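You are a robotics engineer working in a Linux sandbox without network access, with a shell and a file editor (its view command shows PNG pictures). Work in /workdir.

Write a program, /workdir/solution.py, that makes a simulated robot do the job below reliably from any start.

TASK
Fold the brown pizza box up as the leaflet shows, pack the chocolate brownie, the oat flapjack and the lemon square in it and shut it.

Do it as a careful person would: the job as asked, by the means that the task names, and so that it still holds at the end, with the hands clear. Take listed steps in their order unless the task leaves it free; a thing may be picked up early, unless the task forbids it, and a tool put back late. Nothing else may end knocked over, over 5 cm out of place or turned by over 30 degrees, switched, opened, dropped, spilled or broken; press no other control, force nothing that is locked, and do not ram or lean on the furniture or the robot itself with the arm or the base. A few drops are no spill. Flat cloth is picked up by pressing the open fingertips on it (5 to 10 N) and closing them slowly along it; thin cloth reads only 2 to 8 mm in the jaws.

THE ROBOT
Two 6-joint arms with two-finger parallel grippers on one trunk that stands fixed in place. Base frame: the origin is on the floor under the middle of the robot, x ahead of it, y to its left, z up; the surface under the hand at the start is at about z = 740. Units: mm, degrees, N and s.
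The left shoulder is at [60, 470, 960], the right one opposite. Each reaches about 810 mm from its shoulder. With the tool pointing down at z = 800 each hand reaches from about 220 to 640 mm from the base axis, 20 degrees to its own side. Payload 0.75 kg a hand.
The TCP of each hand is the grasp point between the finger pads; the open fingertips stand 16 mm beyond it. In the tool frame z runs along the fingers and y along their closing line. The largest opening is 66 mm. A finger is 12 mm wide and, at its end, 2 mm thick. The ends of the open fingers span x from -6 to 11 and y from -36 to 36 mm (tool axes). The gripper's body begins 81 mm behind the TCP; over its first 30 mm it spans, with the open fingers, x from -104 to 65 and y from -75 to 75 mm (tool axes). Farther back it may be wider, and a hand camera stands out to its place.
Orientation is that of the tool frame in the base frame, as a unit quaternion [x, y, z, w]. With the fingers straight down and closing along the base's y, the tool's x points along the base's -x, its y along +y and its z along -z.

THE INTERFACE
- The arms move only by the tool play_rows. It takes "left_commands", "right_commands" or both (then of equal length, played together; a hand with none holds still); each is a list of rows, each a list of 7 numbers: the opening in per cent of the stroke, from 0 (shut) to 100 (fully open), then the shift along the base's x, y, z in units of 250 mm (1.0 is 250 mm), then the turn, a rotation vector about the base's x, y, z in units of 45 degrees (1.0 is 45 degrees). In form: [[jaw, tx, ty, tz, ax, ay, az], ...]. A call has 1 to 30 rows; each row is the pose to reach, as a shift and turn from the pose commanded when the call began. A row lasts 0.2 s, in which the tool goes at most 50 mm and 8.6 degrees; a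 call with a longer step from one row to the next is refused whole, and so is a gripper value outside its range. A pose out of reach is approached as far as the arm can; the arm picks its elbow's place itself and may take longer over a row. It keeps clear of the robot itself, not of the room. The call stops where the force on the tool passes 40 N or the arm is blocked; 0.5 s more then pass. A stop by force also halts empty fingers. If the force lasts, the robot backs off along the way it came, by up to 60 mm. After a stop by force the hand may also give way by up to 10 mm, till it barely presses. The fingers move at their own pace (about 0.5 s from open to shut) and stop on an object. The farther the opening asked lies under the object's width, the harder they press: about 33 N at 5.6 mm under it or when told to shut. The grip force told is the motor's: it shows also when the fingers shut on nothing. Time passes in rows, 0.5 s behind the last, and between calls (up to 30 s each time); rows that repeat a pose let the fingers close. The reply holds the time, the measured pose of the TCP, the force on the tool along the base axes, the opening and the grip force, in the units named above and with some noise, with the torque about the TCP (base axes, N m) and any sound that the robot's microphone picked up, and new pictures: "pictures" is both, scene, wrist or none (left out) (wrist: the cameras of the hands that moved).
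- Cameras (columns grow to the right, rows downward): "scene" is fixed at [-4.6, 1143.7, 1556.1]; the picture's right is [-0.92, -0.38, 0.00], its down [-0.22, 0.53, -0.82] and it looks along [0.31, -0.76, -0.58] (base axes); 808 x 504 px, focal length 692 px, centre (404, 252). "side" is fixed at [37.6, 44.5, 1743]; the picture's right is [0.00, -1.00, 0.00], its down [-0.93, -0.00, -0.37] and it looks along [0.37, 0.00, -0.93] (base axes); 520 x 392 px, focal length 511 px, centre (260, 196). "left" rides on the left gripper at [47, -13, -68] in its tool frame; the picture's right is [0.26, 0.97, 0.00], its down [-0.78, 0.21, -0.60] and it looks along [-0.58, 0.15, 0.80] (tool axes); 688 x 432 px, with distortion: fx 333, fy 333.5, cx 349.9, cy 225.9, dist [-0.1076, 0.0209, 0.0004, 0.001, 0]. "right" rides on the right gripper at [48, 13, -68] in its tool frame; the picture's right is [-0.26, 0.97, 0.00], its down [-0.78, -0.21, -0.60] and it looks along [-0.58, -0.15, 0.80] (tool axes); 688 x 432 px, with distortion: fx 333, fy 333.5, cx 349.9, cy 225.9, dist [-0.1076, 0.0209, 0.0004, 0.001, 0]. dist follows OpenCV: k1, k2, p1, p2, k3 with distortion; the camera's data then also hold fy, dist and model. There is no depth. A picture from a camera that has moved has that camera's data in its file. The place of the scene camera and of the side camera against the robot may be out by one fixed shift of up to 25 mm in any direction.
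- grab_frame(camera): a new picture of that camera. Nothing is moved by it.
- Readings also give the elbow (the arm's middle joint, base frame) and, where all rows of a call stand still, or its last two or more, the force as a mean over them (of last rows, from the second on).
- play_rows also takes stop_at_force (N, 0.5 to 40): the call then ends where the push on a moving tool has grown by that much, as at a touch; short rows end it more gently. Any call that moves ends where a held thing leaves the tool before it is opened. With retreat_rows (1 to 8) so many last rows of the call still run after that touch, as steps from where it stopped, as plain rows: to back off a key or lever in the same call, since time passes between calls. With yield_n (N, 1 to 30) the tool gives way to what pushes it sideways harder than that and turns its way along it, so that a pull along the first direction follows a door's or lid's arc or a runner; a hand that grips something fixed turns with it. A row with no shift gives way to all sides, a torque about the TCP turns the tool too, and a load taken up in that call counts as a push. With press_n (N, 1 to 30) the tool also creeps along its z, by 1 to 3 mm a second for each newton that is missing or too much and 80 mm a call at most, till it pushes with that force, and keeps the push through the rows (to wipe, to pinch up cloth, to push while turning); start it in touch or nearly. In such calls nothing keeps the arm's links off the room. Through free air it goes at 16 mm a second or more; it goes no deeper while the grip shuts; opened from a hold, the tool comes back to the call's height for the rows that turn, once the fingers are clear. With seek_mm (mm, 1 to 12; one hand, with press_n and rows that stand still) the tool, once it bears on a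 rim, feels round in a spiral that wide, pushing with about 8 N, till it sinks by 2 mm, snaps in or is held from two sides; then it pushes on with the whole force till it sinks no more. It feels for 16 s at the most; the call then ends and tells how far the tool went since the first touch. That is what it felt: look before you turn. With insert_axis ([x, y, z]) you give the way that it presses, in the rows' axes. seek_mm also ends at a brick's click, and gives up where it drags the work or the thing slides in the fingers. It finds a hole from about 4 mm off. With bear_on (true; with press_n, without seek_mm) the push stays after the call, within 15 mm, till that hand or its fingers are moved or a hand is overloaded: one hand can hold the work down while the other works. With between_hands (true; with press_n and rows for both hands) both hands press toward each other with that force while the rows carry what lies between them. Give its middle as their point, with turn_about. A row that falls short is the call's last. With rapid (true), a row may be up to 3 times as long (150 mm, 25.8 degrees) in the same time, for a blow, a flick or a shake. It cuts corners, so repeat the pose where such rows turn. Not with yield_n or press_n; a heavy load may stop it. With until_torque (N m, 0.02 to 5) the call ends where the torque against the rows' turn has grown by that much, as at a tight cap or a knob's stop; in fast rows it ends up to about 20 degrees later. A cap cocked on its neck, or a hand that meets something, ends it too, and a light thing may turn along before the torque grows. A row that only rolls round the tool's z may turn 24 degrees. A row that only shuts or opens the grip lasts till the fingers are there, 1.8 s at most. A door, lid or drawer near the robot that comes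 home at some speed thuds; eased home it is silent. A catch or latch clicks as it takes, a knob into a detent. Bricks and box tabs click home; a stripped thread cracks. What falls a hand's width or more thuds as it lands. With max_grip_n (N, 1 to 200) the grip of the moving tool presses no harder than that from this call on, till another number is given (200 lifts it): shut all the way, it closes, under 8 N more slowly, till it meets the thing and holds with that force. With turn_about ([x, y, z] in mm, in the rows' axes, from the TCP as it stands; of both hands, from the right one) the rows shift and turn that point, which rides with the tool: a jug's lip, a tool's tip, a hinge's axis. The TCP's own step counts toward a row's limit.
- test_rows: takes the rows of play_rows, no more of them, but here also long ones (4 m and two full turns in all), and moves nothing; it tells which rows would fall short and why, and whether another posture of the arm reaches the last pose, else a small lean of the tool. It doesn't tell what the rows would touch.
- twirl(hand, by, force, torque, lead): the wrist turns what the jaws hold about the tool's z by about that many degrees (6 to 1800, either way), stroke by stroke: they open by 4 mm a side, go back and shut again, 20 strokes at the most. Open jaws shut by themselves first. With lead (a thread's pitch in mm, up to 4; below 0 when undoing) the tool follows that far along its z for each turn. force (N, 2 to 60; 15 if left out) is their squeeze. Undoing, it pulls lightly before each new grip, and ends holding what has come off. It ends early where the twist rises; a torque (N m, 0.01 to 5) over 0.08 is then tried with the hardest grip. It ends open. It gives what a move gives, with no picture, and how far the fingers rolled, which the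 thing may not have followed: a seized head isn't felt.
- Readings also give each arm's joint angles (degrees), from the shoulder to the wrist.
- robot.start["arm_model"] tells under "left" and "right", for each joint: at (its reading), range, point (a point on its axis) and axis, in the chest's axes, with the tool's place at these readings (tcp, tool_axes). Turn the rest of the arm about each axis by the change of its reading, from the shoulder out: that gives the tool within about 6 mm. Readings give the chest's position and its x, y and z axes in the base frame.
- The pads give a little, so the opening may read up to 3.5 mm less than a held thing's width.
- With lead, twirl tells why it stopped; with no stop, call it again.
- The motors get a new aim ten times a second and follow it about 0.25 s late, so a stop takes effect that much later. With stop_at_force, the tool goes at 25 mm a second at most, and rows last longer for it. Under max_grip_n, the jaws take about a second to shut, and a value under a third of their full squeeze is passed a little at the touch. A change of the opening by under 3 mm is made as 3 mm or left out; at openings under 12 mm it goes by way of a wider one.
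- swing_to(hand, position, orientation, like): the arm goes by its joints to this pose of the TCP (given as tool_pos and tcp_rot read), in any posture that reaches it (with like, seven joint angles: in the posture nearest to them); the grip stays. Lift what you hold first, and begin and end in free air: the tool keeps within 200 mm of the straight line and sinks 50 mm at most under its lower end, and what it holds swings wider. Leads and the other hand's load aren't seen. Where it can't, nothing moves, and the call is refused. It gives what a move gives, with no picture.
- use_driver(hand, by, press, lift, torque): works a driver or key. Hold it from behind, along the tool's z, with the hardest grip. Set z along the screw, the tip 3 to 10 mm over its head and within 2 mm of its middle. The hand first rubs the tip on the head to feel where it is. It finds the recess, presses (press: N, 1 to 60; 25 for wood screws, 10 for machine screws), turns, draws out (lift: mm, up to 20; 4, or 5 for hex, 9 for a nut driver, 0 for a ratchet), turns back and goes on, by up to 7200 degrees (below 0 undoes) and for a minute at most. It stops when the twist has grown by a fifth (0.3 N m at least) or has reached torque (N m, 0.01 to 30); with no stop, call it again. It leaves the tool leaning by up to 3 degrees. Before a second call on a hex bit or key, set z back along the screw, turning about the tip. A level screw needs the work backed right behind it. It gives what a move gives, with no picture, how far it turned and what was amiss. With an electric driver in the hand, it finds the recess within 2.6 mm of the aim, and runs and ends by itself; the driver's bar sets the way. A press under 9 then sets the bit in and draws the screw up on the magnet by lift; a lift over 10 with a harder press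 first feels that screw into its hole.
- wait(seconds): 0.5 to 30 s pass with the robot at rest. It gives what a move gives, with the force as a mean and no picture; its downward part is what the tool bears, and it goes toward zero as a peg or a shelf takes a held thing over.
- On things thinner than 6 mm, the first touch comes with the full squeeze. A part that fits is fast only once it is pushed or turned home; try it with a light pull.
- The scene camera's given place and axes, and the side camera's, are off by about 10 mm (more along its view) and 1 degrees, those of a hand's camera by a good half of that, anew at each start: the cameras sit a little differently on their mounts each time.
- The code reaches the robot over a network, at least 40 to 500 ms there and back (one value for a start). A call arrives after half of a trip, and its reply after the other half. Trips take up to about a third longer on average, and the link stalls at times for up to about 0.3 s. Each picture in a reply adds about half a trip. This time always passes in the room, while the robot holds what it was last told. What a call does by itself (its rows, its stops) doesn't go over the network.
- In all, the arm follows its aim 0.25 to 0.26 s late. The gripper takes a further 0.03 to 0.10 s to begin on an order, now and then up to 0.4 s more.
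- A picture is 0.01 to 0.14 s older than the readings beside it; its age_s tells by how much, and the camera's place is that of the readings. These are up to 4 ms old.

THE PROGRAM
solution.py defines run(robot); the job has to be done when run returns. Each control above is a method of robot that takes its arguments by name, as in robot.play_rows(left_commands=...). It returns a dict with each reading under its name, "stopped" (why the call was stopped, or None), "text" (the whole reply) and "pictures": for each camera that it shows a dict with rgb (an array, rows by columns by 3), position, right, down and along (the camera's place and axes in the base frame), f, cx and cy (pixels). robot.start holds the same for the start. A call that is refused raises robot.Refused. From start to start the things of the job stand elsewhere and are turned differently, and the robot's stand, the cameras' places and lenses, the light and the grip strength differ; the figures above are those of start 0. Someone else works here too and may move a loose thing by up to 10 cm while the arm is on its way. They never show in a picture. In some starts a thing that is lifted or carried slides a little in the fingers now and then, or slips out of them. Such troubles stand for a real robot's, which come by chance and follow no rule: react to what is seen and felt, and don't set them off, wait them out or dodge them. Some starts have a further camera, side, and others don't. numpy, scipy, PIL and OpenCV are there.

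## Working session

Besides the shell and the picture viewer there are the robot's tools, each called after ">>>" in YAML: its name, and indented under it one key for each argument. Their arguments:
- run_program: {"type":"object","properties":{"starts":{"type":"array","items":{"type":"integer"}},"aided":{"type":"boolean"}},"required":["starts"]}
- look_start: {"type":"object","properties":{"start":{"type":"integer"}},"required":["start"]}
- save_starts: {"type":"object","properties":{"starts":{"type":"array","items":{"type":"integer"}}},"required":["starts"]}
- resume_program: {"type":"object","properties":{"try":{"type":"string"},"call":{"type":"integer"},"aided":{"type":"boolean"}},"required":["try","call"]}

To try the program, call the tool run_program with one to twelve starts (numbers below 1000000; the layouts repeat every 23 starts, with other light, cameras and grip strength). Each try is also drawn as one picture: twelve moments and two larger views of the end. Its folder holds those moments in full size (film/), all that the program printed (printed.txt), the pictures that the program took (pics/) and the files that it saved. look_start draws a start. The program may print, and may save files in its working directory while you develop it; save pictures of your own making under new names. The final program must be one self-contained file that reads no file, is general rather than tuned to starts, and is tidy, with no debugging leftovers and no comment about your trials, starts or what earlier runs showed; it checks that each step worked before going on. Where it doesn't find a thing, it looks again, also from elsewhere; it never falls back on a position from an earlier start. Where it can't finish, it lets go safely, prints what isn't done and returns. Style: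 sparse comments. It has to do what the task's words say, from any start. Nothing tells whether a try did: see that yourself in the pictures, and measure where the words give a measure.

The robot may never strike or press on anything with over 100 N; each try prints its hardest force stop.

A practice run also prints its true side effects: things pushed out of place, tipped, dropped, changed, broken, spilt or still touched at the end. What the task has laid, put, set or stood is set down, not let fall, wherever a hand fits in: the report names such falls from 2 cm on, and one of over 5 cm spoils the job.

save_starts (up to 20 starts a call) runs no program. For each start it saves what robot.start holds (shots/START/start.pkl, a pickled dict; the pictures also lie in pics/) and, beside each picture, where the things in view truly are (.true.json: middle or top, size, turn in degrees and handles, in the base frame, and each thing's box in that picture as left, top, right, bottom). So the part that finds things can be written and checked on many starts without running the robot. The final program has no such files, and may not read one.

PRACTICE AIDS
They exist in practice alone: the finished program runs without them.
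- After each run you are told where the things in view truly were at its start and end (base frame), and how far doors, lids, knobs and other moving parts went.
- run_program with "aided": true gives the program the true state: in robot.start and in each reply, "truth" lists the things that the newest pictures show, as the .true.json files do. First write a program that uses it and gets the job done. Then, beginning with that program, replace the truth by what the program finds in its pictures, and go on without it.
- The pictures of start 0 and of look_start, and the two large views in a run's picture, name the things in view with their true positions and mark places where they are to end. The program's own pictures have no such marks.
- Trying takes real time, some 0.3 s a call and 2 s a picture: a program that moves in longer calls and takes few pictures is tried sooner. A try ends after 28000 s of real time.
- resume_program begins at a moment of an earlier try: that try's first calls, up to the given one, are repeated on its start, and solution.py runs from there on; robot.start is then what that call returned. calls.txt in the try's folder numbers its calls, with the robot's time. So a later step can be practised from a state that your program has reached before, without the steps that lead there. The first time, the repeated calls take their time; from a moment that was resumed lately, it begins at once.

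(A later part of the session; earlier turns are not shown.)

>>> run_program:
  starts: [248,249,250,251,252,253]

```text
start 248: the program ran to its end; ended at 2115 s after 847 calls; force stops 0; side effects: none; picture: runs/131_start248/film.png
truly, at the start (base frame, mm): brown pizza box middle [453.0, 99.0, 741.0], turned 31.0 degrees; chocolate brownie middle [468.0, -292.0, 758.0], turned -49.0 degrees; brown pizza box inside top [452.0, 100.0, 743.0], turned 31.0 degrees; oat flapjack middle [533.0, -245.0, 757.0], turned -59.0 degrees; lemon square middle [598.0, -199.0, 757.0], turned -52.0 degrees; brown pizza box left back ear middle [303.0, 141.0, 741.0], turned to 0.0 degrees (shut 90.0, open 0.0); brown pizza box left side middle [360.0, 44.0, 741.0], turned to 0.0 degrees (shut 90.0, open 0.0); brown pizza box left front ear middle [419.0, -55.0, 741.0], turned to -0.0 degrees (shut 90.0, open 0.0); brown pizza box left lid wing middle [254.0, 242.0, 741.0], turned to 0.0 degrees (shut 90.0, open 0.0); brown pizza box back wall middle [395.0, 196.0, 741.0], turned to -0.0 degrees (shut 90.0, open 0.0); brown pizza box lid middle [340.0, 289.0, 741.0], turned to 0.0 degrees (shut 90.0, open 0.0); white serving board middle [533.0, -245.0, 744.0], turned -55.0 degrees; brown pizza box wall top middle [525.0, -22.0, 741.0], turned to -0.0 degrees (shut 90.0, open 0.0); brown pizza box inner wall middle [539.0, -45.0, 741.0], turned to -0.0 degrees (shut 90.0, open 0.0); brown pizza box front wall middle [511.0, 2.0, 741.0], turned to -0.0 degrees (shut 90.0, open 0.0); brown pizza box right back ear middle [488.0, 251.0, 741.0], turned to 0.0 degrees (shut 90.0, open 0.0)
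truly, at the end (base frame, mm): brown pizza box middle [403.0, 1.0, 741.0], turned 1.0 degrees; chocolate brownie middle [366.0, -18.0, 753.0], turned -92.0 degrees; brown pizza box inside top [403.0, 3.0, 743.0], turned 1.0 degrees; oat flapjack middle [434.0, -26.0, 752.0], turned -63.0 degrees; lemon square middle [399.0, 44.0, 752.0], turned -21.0 degrees; brown pizza box lid middle [403.0, 8.0, 789.0], turned to 93.0 degrees (shut 90.0, open 0.0); brown pizza box left lid wing middle [326.0, 4.0, 770.0], turned to 96.1 degrees (shut 90.0, open 0.0); brown pizza box left back ear middle [345.0, 86.0, 766.0], turned to 89.4 degrees (shut 90.0, open 0.0); brown pizza box left side middle [319.0, -1.0, 766.0], turned to 89.7 degrees (shut 90.0, open 0.0); brown pizza box back wall middle [402.0, 91.0, 766.0], turned to 87.4 degrees (shut 90.0, open 0.0); brown pizza box wall top middle [405.0, -85.0, 789.0], turned to 90.7 degrees (shut 90.0, open 0.0); brown pizza box left front ear middle [350.0, -86.0, 766.0], turned to 89.6 degrees (shut 90.0, open 0.0); brown pizza box right back ear middle [459.0, 88.0, 766.0], turned to 89.4 degrees (shut 90.0, open 0.0); brown pizza box lid flap middle [405.0, -77.0, 769.0], turned to 86.6 degrees (shut 90.0, open 0.0); brown pizza box inner wall middle [405.0, -81.0, 766.0], turned to 88.4 degrees (shut 90.0, open 0.0); brown pizza box front wall middle [405.0, -89.0, 766.0], turned to 89.4 degrees (shut 90.0, open 0.0)
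truly, parts that move: brown pizza box left back ear turns from 90 (shut) to 0 (open) degrees: 0 at the start, -20.8 to 155.5 on the way, 89.4 at the end; brown pizza box left side turns from 90 (shut) to 0 (open) degrees: 0 at the start, 0 to 145 on the way, 89.7 at the end; brown pizza box left front ear turns from 90 (shut) to 0 (open) degrees: -0 at the start, -20.4 to 155.6 on the way, 89.6 at the end; brown pizza box left lid wing turns from 90 (shut) to 0 (open) degrees: 0 at the start, 0 to 160.4 on the way, 96.1 at the end; brown pizza box back wall turns from 90 (shut) to 0 (open) degrees: -0 at the start, -0.5 to 90.5 on the way, 87.4 at the end; brown pizza box lid turns from 90 (shut) to 0 (open) degrees: 0 at the start, -1 to 93 on the way, 93 at the end; brown pizza box wall top turns from 90 (shut) to 0 (open) degrees: -0 at the start, -0.3 to 98.9 on the way, 90.7 at the end; brown pizza box inner wall turns from 90 (shut) to 0 (open) degrees: -0 at the start, -0 to 107.9 on the way, 88.4 at the end
The box is folded, packed and shut.

start 249: the program ran to its end; ended at 2126 s after 856 calls; force stops 0; side effects: none; picture: runs/131_start249/film.png
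truly, at the start (base frame, mm): brown pizza box middle [477.0, 100.0, 741.0], turned 9.0 degrees; chocolate brownie middle [567.0, -203.0, 758.0], turned 162.0 degrees; brown pizza box inside top [476.0, 102.0, 743.0], turned 9.0 degrees; oat flapjack middle [535.0, -276.0, 757.0], turned 152.0 degrees; lemon square middle [502.0, -349.0, 757.0], turned 159.0 degrees; white serving board middle [535.0, -276.0, 744.0], turned 156.0 degrees; brown pizza box left side middle [370.0, 83.0, 741.0], turned to 0.0 degrees (shut 90.0, open 0.0); brown pizza box inner wall middle [503.0, -65.0, 741.0], turned to 0.0 degrees (shut 90.0, open 0.0); brown pizza box left front ear middle [388.0, -30.0, 741.0], turned to -0.0 degrees (shut 90.0, open 0.0); brown pizza box wall top middle [499.0, -39.0, 741.0], turned to -0.0 degrees (shut 90.0, open 0.0); brown pizza box left back ear middle [352.0, 195.0, 741.0], turned to 0.0 degrees (shut 90.0, open 0.0); brown pizza box front wall middle [494.0, -12.0, 741.0], turned to -0.0 degrees (shut 90.0, open 0.0); brown pizza box back wall middle [459.0, 212.0, 741.0], turned to -0.0 degrees (shut 90.0, open 0.0); brown pizza box right side middle [584.0, 117.0, 741.0], turned to 0.0 degrees (shut 90.0, open 0.0); brown pizza box right front ear middle [601.0, 4.0, 741.0], turned to -0.0 degrees (shut 90.0, open 0.0); brown pizza box left lid wing middle [345.0, 307.0, 741.0], turned to 0.0 degrees (shut 90.0, open 0.0)
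truly, at the end (base frame, mm): brown pizza box middle [407.0, 102.0, 741.0], turned -2.0 degrees; chocolate brownie middle [367.0, 82.0, 753.0], turned -100.0 degrees; brown pizza box inside top [407.0, 104.0, 743.0], turned -2.0 degrees; oat flapjack middle [434.0, 61.0, 751.0], turned 113.0 degrees; lemon square middle [407.0, 140.0, 752.0], turned 75.0 degrees; brown pizza box left lid wing middle [329.0, 108.0, 776.0], turned to 94.9 degrees (shut 90.0, open 0.0); brown pizza box lid middle [407.0, 110.0, 795.0], turned to 89.4 degrees (shut 90.0, open 0.0); brown pizza box left side middle [323.0, 105.0, 766.0], turned to 90.1 degrees (shut 90.0, open 0.0); brown pizza box left back ear middle [352.0, 190.0, 765.0], turned to 89.4 degrees (shut 90.0, open 0.0); brown pizza box wall top middle [404.0, 16.0, 790.0], turned to 90.5 degrees (shut 90.0, open 0.0); brown pizza box back wall middle [409.0, 193.0, 766.0], turned to 87.1 degrees (shut 90.0, open 0.0); brown pizza box lid flap middle [404.0, 25.0, 780.0], turned to 89.3 degrees (shut 90.0, open 0.0); brown pizza box left front ear middle [349.0, 18.0, 765.0], turned to 89.6 degrees (shut 90.0, open 0.0); brown pizza box inner wall middle [404.0, 20.0, 766.0], turned to 88.6 degrees (shut 90.0, open 0.0); brown pizza box front wall middle [404.0, 13.0, 766.0], turned to 89.4 degrees (shut 90.0, open 0.0); brown pizza box right lid wing middle [485.0, 103.0, 776.0], turned to 94.9 degrees (shut 90.0, open 0.0)
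truly, parts that move: brown pizza box left side turns from 90 (shut) to 0 (open) degrees: 0 at the start, 0 to 147.8 on the way, 90.1 at the end; brown pizza box inner wall turns from 90 (shut) to 0 (open) degrees: 0 at the start, -0.4 to 103.4 on the way, 88.6 at the end; brown pizza box left front ear turns from 90 (shut) to 0 (open) degrees: -0 at the start, -27.8 to 156.4 on the way, 89.6 at the end; brown pizza box wall top turns from 90 (shut) to 0 (open) degrees: -0 at the start, -0.3 to 98.5 on the way, 90.5 at the end; brown pizza box left back ear turns from 90 (shut) to 0 (open) degrees: 0 at the start, -27.8 to 156.3 on the way, 89.4 at the end; brown pizza box front wall turns from 90 (shut) to 0 (open) degrees: -0 at the start, -1.8 to 90.6 on the way, 89.4 at the end; brown pizza box back wall turns from 90 (shut) to 0 (open) degrees: -0 at the start, -0.7 to 90.5 on the way, 87.1 at the end; brown pizza box right side turns from 90 (shut) to 0 (open) degrees: 0 at the start, 0 to 145.7 on the way, 89.3 at the end
The box is folded, packed and shut.

start 250: the program ran to its end; ended at 1991 s after 760 calls; force stops 0; side effects: none; picture: runs/131_start250/film.png
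truly, at the start (base frame, mm): brown pizza box middle [355.0, 76.0, 741.0], turned -19.0 degrees; chocolate brownie middle [536.0, -206.0, 758.0], turned 89.0 degrees; brown pizza box inside top [356.0, 77.0, 743.0], turned -19.0 degrees; oat flapjack middle [456.0, -197.0, 757.0], turned 79.0 degrees; lemon square middle [377.0, -187.0, 757.0], turned 86.0 degrees; white serving board middle [456.0, -197.0, 744.0], turned 83.0 degrees; brown pizza box left side middle [253.0, 112.0, 741.0], turned to 0.0 degrees (shut 90.0, open 0.0); brown pizza box left front ear middle [215.0, 3.0, 741.0], turned to -0.0 degrees (shut 90.0, open 0.0); brown pizza box front wall middle [318.0, -31.0, 741.0], turned to -0.0 degrees (shut 90.0, open 0.0); brown pizza box wall top middle [309.0, -57.0, 741.0], turned to -0.0 degrees (shut 90.0, open 0.0); brown pizza box inner wall middle [300.0, -82.0, 741.0], turned to 0.0 degrees (shut 90.0, open 0.0); brown pizza box right front ear middle [419.0, -68.0, 741.0], turned to -0.0 degrees (shut 90.0, open 0.0); brown pizza box left back ear middle [291.0, 218.0, 741.0], turned to 0.0 degrees (shut 90.0, open 0.0); brown pizza box back wall middle [393.0, 183.0, 741.0], turned to -0.0 degrees (shut 90.0, open 0.0); brown pizza box right side middle [457.0, 40.0, 741.0], turned to 0.0 degrees (shut 90.0, open 0.0); brown pizza box right back ear middle [495.0, 146.0, 741.0], turned to 0.0 degrees (shut 90.0, open 0.0)
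truly, at the end (base frame, mm): brown pizza box middle [395.0, 107.0, 741.0], turned -1.0 degrees; chocolate brownie middle [430.0, 76.0, 753.0], turned 91.0 degrees; brown pizza box inside top [395.0, 109.0, 743.0], turned -1.0 degrees; oat flapjack middle [358.0, 75.0, 752.0], turned 97.0 degrees; lemon square middle [394.0, 143.0, 752.0], turned -142.0 degrees; brown pizza box lid middle [395.0, 113.0, 788.0], turned to 92.4 degrees (shut 90.0, open 0.0); brown pizza box left lid wing middle [318.0, 112.0, 769.0], turned to 96.6 degrees (shut 90.0, open 0.0); brown pizza box left side middle [311.0, 109.0, 766.0], turned to 90.3 degrees (shut 90.0, open 0.0); brown pizza box left back ear middle [340.0, 194.0, 765.0], turned to 90.2 degrees (shut 90.0, open 0.0); brown pizza box wall top middle [394.0, 21.0, 790.0], turned to 90.4 degrees (shut 90.0, open 0.0); brown pizza box back wall middle [396.0, 197.0, 766.0], turned to 88.6 degrees (shut 90.0, open 0.0); brown pizza box left front ear middle [339.0, 22.0, 765.0], turned to 89.6 degrees (shut 90.0, open 0.0); brown pizza box lid flap middle [394.0, 29.0, 767.0], turned to 87.5 degrees (shut 90.0, open 0.0); brown pizza box inner wall middle [394.0, 25.0, 766.0], turned to 88.8 degrees (shut 90.0, open 0.0); brown pizza box front wall middle [394.0, 18.0, 766.0], turned to 89.4 degrees (shut 90.0, open 0.0); brown pizza box right back ear middle [454.0, 192.0, 766.0], turned to 89.5 degrees (shut 90.0, open 0.0)
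truly, parts that move: brown pizza box left side turns from 90 (shut) to 0 (open) degrees: 0 at the start, 0 to 148 on the way, 90.3 at the end; brown pizza box left front ear turns from 90 (shut) to 0 (open) degrees: -0 at the start, -27.8 to 155.3 on the way, 89.6 at the end; brown pizza box front wall turns from 90 (shut) to 0 (open) degrees: -0 at the start, -1.2 to 90.5 on the way, 89.4 at the end; brown pizza box wall top turns from 90 (shut) to 0 (open) degrees: -0 at the start, -0.3 to 97.3 on the way, 90.4 at the end; brown pizza box inner wall turns from 90 (shut) to 0 (open) degrees: 0 at the start, 0 to 108.4 on the way, 88.8 at the end; brown pizza box right front ear turns from 90 (shut) to 0 (open) degrees: -0 at the start, -21.2 to 152.9 on the way, 89.6 at the end; brown pizza box left back ear turns from 90 (shut) to 0 (open) degrees: 0 at the start, -27.8 to 155.8 on the way, 90.2 at the end; brown pizza box back wall turns from 90 (shut) to 0 (open) degrees: -0 at the start, -1 to 90.5 on the way, 88.6 at the end
The box is folded, packed and shut.

start 251: the program ran to its end; ended at 2201 s after 880 calls; force stops 0; side effects: none; picture: runs/131_start251/film.png
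truly, at the start (base frame, mm): brown pizza box middle [489.0, 234.0, 741.0], turned -3.0 degrees; chocolate brownie middle [441.0, -72.0, 758.0], turned -152.0 degrees; brown pizza box inside top [489.0, 236.0, 743.0], turned -3.0 degrees; oat flapjack middle [471.0, -146.0, 757.0], turned -162.0 degrees; lemon square middle [501.0, -220.0, 757.0], turned -155.0 degrees; brown pizza box left side middle [381.0, 239.0, 741.0], turned to 0.0 degrees (shut 90.0, open 0.0); brown pizza box left back ear middle [387.0, 352.0, 741.0], turned to 0.0 degrees (shut 90.0, open 0.0); brown pizza box back wall middle [495.0, 347.0, 741.0], turned to -0.0 degrees (shut 90.0, open 0.0); white serving board middle [471.0, -146.0, 744.0], turned -158.0 degrees; brown pizza box left front ear middle [376.0, 124.0, 741.0], turned to -0.0 degrees (shut 90.0, open 0.0); brown pizza box front wall middle [484.0, 121.0, 741.0], turned to -0.0 degrees (shut 90.0, open 0.0); brown pizza box left lid wing middle [402.0, 463.0, 741.0], turned to 0.0 degrees (shut 90.0, open 0.0); brown pizza box right side middle [597.0, 229.0, 741.0], turned to 0.0 degrees (shut 90.0, open 0.0); brown pizza box lid middle [500.0, 455.0, 741.0], turned to 0.0 degrees (shut 90.0, open 0.0); brown pizza box right back ear middle [603.0, 341.0, 741.0], turned to 0.0 degrees (shut 90.0, open 0.0); brown pizza box wall top middle [483.0, 93.0, 741.0], turned to -0.0 degrees (shut 90.0, open 0.0)
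truly, at the end (base frame, mm): brown pizza box middle [389.0, 102.0, 741.0], turned -1.0 degrees; chocolate brownie middle [427.0, 62.0, 753.0], turned -93.0 degrees; brown pizza box inside top [389.0, 103.0, 743.0], turned -1.0 degrees; oat flapjack middle [388.0, 137.0, 752.0], turned -119.0 degrees; lemon square middle [352.0, 69.0, 752.0], turned -179.0 degrees; brown pizza box lid middle [390.0, 109.0, 789.0], turned to 93.1 degrees (shut 90.0, open 0.0); brown pizza box left lid wing middle [312.0, 108.0, 770.0], turned to 95.2 degrees (shut 90.0, open 0.0); brown pizza box left side middle [305.0, 104.0, 766.0], turned to 90.1 degrees (shut 90.0, open 0.0); brown pizza box left back ear middle [334.0, 189.0, 765.0], turned to 89.8 degrees (shut 90.0, open 0.0); brown pizza box back wall middle [392.0, 192.0, 766.0], turned to 87.5 degrees (shut 90.0, open 0.0); brown pizza box wall top middle [387.0, 16.0, 790.0], turned to 90.4 degrees (shut 90.0, open 0.0); brown pizza box left front ear middle [333.0, 17.0, 765.0], turned to 89.6 degrees (shut 90.0, open 0.0); brown pizza box lid flap middle [388.0, 24.0, 768.0], turned to 86.6 degrees (shut 90.0, open 0.0); brown pizza box inner wall middle [387.0, 19.0, 766.0], turned to 88.7 degrees (shut 90.0, open 0.0); brown pizza box right back ear middle [449.0, 186.0, 766.0], turned to 89.4 degrees (shut 90.0, open 0.0); brown pizza box front wall middle [387.0, 12.0, 766.0], turned to 89.4 degrees (shut 90.0, open 0.0)
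truly, parts that move: brown pizza box left side turns from 90 (shut) to 0 (open) degrees: 0 at the start, 0 to 147 on the way, 90.1 at the end; brown pizza box left back ear turns from 90 (shut) to 0 (open) degrees: 0 at the start, -26.5 to 156.4 on the way, 89.8 at the end; brown pizza box back wall turns from 90 (shut) to 0 (open) degrees: -0 at the start, -0.7 to 90.5 on the way, 87.5 at the end; brown pizza box left front ear turns from 90 (shut) to 0 (open) degrees: -0 at the start, -26 to 155.3 on the way, 89.6 at the end; brown pizza box front wall turns from 90 (shut) to 0 (open) degrees: -0 at the start, -1.8 to 90.5 on the way, 89.4 at the end; brown pizza box left lid wing turns from 90 (shut) to 0 (open) degrees: 0 at the start, 0 to 159.2 on the way, 95.2 at the end; brown pizza box right side turns from 90 (shut) to 0 (open) degrees: 0 at the start, 0 to 141.1 on the way, 89.3 at the end; brown pizza box lid turns from 90 (shut) to 0 (open) degrees: 0 at the start, -1.1 to 93.1 on the way, 93.1 at the end
The box is folded, packed and shut.

start 252: the program ran to its end; ended at 1924 s after 773 calls; force stops 1, the hardest at 40 N; side effects: none; picture: runs/131_start252/film.png
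truly, at the start (base frame, mm): brown pizza box middle [308.0, 284.0, 741.0], turned 18.0 degrees; chocolate brownie middle [436.0, -184.0, 758.0], turned 46.0 degrees; brown pizza box inside top [308.0, 286.0, 743.0], turned 18.0 degrees; oat flapjack middle [385.0, -123.0, 757.0], turned 36.0 degrees; lemon square middle [333.0, -62.0, 757.0], turned 43.0 degrees; white serving board middle [385.0, -123.0, 744.0], turned 40.0 degrees; brown pizza box right side middle [411.0, 317.0, 741.0], turned to 0.0 degrees (shut 90.0, open 0.0); brown pizza box right front ear middle [446.0, 208.0, 741.0], turned to -0.0 degrees (shut 90.0, open 0.0); brown pizza box right back ear middle [376.0, 424.0, 741.0], turned to 0.0 degrees (shut 90.0, open 0.0); leaflet middle [671.0, 322.0, 873.0], turned -76.0 degrees; brown pizza box front wall middle [343.0, 176.0, 741.0], turned to -0.0 degrees (shut 90.0, open 0.0); brown pizza box back wall middle [273.0, 392.0, 741.0], turned to -0.0 degrees (shut 90.0, open 0.0); brown pizza box inner wall middle [360.0, 125.0, 741.0], turned to 0.0 degrees (shut 90.0, open 0.0); brown pizza box wall top middle [351.0, 150.0, 741.0], turned to -0.0 degrees (shut 90.0, open 0.0); brown pizza box left front ear middle [241.0, 141.0, 741.0], turned to -0.0 degrees (shut 90.0, open 0.0); brown pizza box right lid wing middle [332.0, 528.0, 741.0], turned to 0.0 degrees (shut 90.0, open 0.0)
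truly, at the end (base frame, mm): brown pizza box middle [365.0, 104.0, 741.0], turned 0.0 degrees; chocolate brownie middle [322.0, 90.0, 753.0], turned 179.0 degrees; brown pizza box inside top [365.0, 105.0, 743.0], turned 0.0 degrees; oat flapjack middle [397.0, 72.0, 752.0], turned 77.0 degrees; lemon square middle [365.0, 147.0, 752.0], turned -31.0 degrees; brown pizza box lid middle [365.0, 111.0, 790.0], turned to 92.5 degrees (shut 90.0, open 0.0); brown pizza box left lid wing middle [287.0, 108.0, 771.0], turned to 93.4 degrees (shut 90.0, open 0.0); brown pizza box left side middle [281.0, 104.0, 766.0], turned to 89.4 degrees (shut 90.0, open 0.0); brown pizza box left back ear middle [308.0, 190.0, 766.0], turned to 89.8 degrees (shut 90.0, open 0.0); brown pizza box back wall middle [366.0, 194.0, 766.0], turned to 87.4 degrees (shut 90.0, open 0.0); brown pizza box wall top middle [364.0, 18.0, 789.0], turned to 90.6 degrees (shut 90.0, open 0.0); brown pizza box lid flap middle [364.0, 26.0, 770.0], turned to 87.1 degrees (shut 90.0, open 0.0); brown pizza box left front ear middle [309.0, 18.0, 766.0], turned to 89.6 degrees (shut 90.0, open 0.0); brown pizza box right lid wing middle [442.0, 107.0, 771.0], turned to 96.5 degrees (shut 90.0, open 0.0); brown pizza box inner wall middle [364.0, 22.0, 766.0], turned to 88.5 degrees (shut 90.0, open 0.0); brown pizza box front wall middle [364.0, 14.0, 766.0], turned to 89.4 degrees (shut 90.0, open 0.0)
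truly, parts that move: brown pizza box right side turns from 90 (shut) to 0 (open) degrees: 0 at the start, 0 to 142.1 on the way, 89.3 at the end; brown pizza box right front ear turns from 90 (shut) to 0 (open) degrees: -0 at the start, -12.5 to 152.7 on the way, 89.6 at the end; brown pizza box right back ear turns from 90 (shut) to 0 (open) degrees: 0 at the start, -12.7 to 154.8 on the way, 89.5 at the end; brown pizza box front wall turns from 90 (shut) to 0 (open) degrees: -0 at the start, -1.4 to 90.5 on the way, 89.4 at the end; brown pizza box back wall turns from 90 (shut) to 0 (open) degrees: -0 at the start, -0.8 to 90.5 on the way, 87.4 at the end; brown pizza box inner wall turns from 90 (shut) to 0 (open) degrees: 0 at the start, 0 to 107 on the way, 88.5 at the end; brown pizza box wall top turns from 90 (shut) to 0 (open) degrees: -0 at the start, -0.3 to 97.3 on the way, 90.6 at the end; brown pizza box left front ear turns from 90 (shut) to 0 (open) degrees: -0 at the start, -25.8 to 154.6 on the way, 89.6 at the end
The box is folded, packed and shut.

start 253: the program ran to its end; ended at 2075 s after 811 calls; force stops 2, the hardest at 40 N; side effects: none; picture: runs/131_start253/film.png
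truly, at the start (base frame, mm): brown pizza box middle [359.0, 222.0, 741.0], turned -12.0 degrees; chocolate brownie middle [361.0, -261.0, 758.0], turned -26.0 degrees; brown pizza box inside top [359.0, 224.0, 743.0], turned -12.0 degrees; oat flapjack middle [403.0, -193.0, 757.0], turned -36.0 degrees; lemon square middle [445.0, -125.0, 757.0], turned -29.0 degrees; white serving board middle [403.0, -193.0, 744.0], turned -32.0 degrees; brown pizza box front wall middle [335.0, 112.0, 741.0], turned to -0.0 degrees (shut 90.0, open 0.0); brown pizza box wall top middle [329.0, 85.0, 741.0], turned to -0.0 degrees (shut 90.0, open 0.0); brown pizza box inner wall middle [323.0, 59.0, 741.0], turned to 0.0 degrees (shut 90.0, open 0.0); brown pizza box left front ear middle [229.0, 133.0, 741.0], turned to -0.0 degrees (shut 90.0, open 0.0); brown pizza box right front ear middle [440.0, 87.0, 741.0], turned to -0.0 degrees (shut 90.0, open 0.0); brown pizza box left side middle [253.0, 245.0, 741.0], turned to 0.0 degrees (shut 90.0, open 0.0); brown pizza box right side middle [464.0, 200.0, 741.0], turned to 0.0 degrees (shut 90.0, open 0.0); brown pizza box back wall middle [382.0, 333.0, 741.0], turned to -0.0 degrees (shut 90.0, open 0.0); brown pizza box left back ear middle [277.0, 355.0, 741.0], turned to 0.0 degrees (shut 90.0, open 0.0); brown pizza box right back ear middle [488.0, 310.0, 741.0], turned to 0.0 degrees (shut 90.0, open 0.0)
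truly, at the end (base frame, mm): brown pizza box middle [372.0, 37.0, 741.0], turned 0.0 degrees; chocolate brownie middle [337.0, 20.0, 753.0], turned -90.0 degrees; brown pizza box inside top [372.0, 39.0, 743.0], turned 0.0 degrees; oat flapjack middle [403.0, 8.0, 752.0], turned -66.0 degrees; lemon square middle [369.0, 77.0, 752.0], turned 34.0 degrees; brown pizza box lid middle [372.0, 45.0, 790.0], turned to 92.0 degrees (shut 90.0, open 0.0); brown pizza box left lid wing middle [293.0, 41.0, 772.0], turned to 91.7 degrees (shut 90.0, open 0.0); brown pizza box left back ear middle [315.0, 123.0, 766.0], turned to 89.8 degrees (shut 90.0, open 0.0); brown pizza box left side middle [288.0, 38.0, 766.0], turned to 89.4 degrees (shut 90.0, open 0.0); brown pizza box back wall middle [373.0, 128.0, 766.0], turned to 87.3 degrees (shut 90.0, open 0.0); brown pizza box wall top middle [372.0, -49.0, 789.0], turned to 90.8 degrees (shut 90.0, open 0.0); brown pizza box right back ear middle [430.0, 123.0, 766.0], turned to 89.4 degrees (shut 90.0, open 0.0); brown pizza box lid flap middle [372.0, -40.0, 772.0], turned to 87.5 degrees (shut 90.0, open 0.0); brown pizza box left front ear middle [317.0, -48.0, 766.0], turned to 89.6 degrees (shut 90.0, open 0.0); brown pizza box right lid wing middle [450.0, 41.0, 772.0], turned to 96.4 degrees (shut 90.0, open 0.0); brown pizza box inner wall middle [372.0, -45.0, 766.0], turned to 88.4 degrees (shut 90.0, open 0.0)
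truly, parts that move: brown pizza box front wall turns from 90 (shut) to 0 (open) degrees: -0 at the start, -2.1 to 90.5 on the way, 89.4 at the end; brown pizza box wall top turns from 90 (shut) to 0 (open) degrees: -0 at the start, -0.3 to 100.8 on the way, 90.8 at the end; brown pizza box inner wall turns from 90 (shut) to 0 (open) degrees: 0 at the start, -0.3 to 107.6 on the way, 88.4 at the end; brown pizza box left front ear turns from 90 (shut) to 0 (open) degrees: -0 at the start, -21.3 to 154.6 on the way, 89.6 at the end; brown pizza box right front ear turns from 90 (shut) to 0 (open) degrees: -0 at the start, -14.2 to 151.5 on the way, 89.6 at the end; brown pizza box left side turns from 90 (shut) to 0 (open) degrees: 0 at the start, 0 to 145.4 on the way, 89.4 at the end; brown pizza box right side turns from 90 (shut) to 0 (open) degrees: 0 at the start, 0 to 142.9 on the way, 89.3 at the end; brown pizza box back wall turns from 90 (shut) to 0 (open) degrees: -0 at the start, -0.7 to 90.5 on the way, 87.3 at the end
the right hand was stopped: stopped in row 2 (right hand): the force on the tool passed its limit at 40 N (the readings are from after the stop); the commanded pose is now the measured one; trying again
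The box is folded, packed and shut.
```

```bash
cd /workdir; cat tmp/ends.py; python3 tmp/ends.py 131; ls runs/131_start249 runs/131_start249/film; cat runs/131_start249/printed.txt
```

```text
import sys,glob,cv2,numpy as np
tiles=[]
for d in sorted(sum([glob.glob(f'runs/{p}_*') for p in sys.argv[1:]],[])):
    f=sorted(glob.glob(d+'/film/*'))[-1]
    im=cv2.imread(f); h,w=im.shape[:2]
    im=cv2.resize(im[int(h*.2):int(h*.95),int(w*.25):int(w*.85)],(400,312))
    cv2.putText(im,d.split('start')[1],(5,20),0,.7,(0,255,255),2); tiles.append(im)
while len(tiles)%4: tiles.append(0*tiles[0])
cv2.imwrite('tmp/ends.png',np.vstack([np.hstack(tiles[i:i+4]) for i in range(0,len(tiles),4)]))
runs/131_start249:
calls.txt
film
film.png
pics
printed.txt
solution.py

runs/131_start249/film:
00_0s.png
01_45s.png
02_98s.png
03_191s.png
04_324s.png
05_511s.png
06_732s.png
07_954s.png
08_1187s.png
09_1463s.png
10_1799s.png
11_2126s.png
The box is folded, packed and shut.
```

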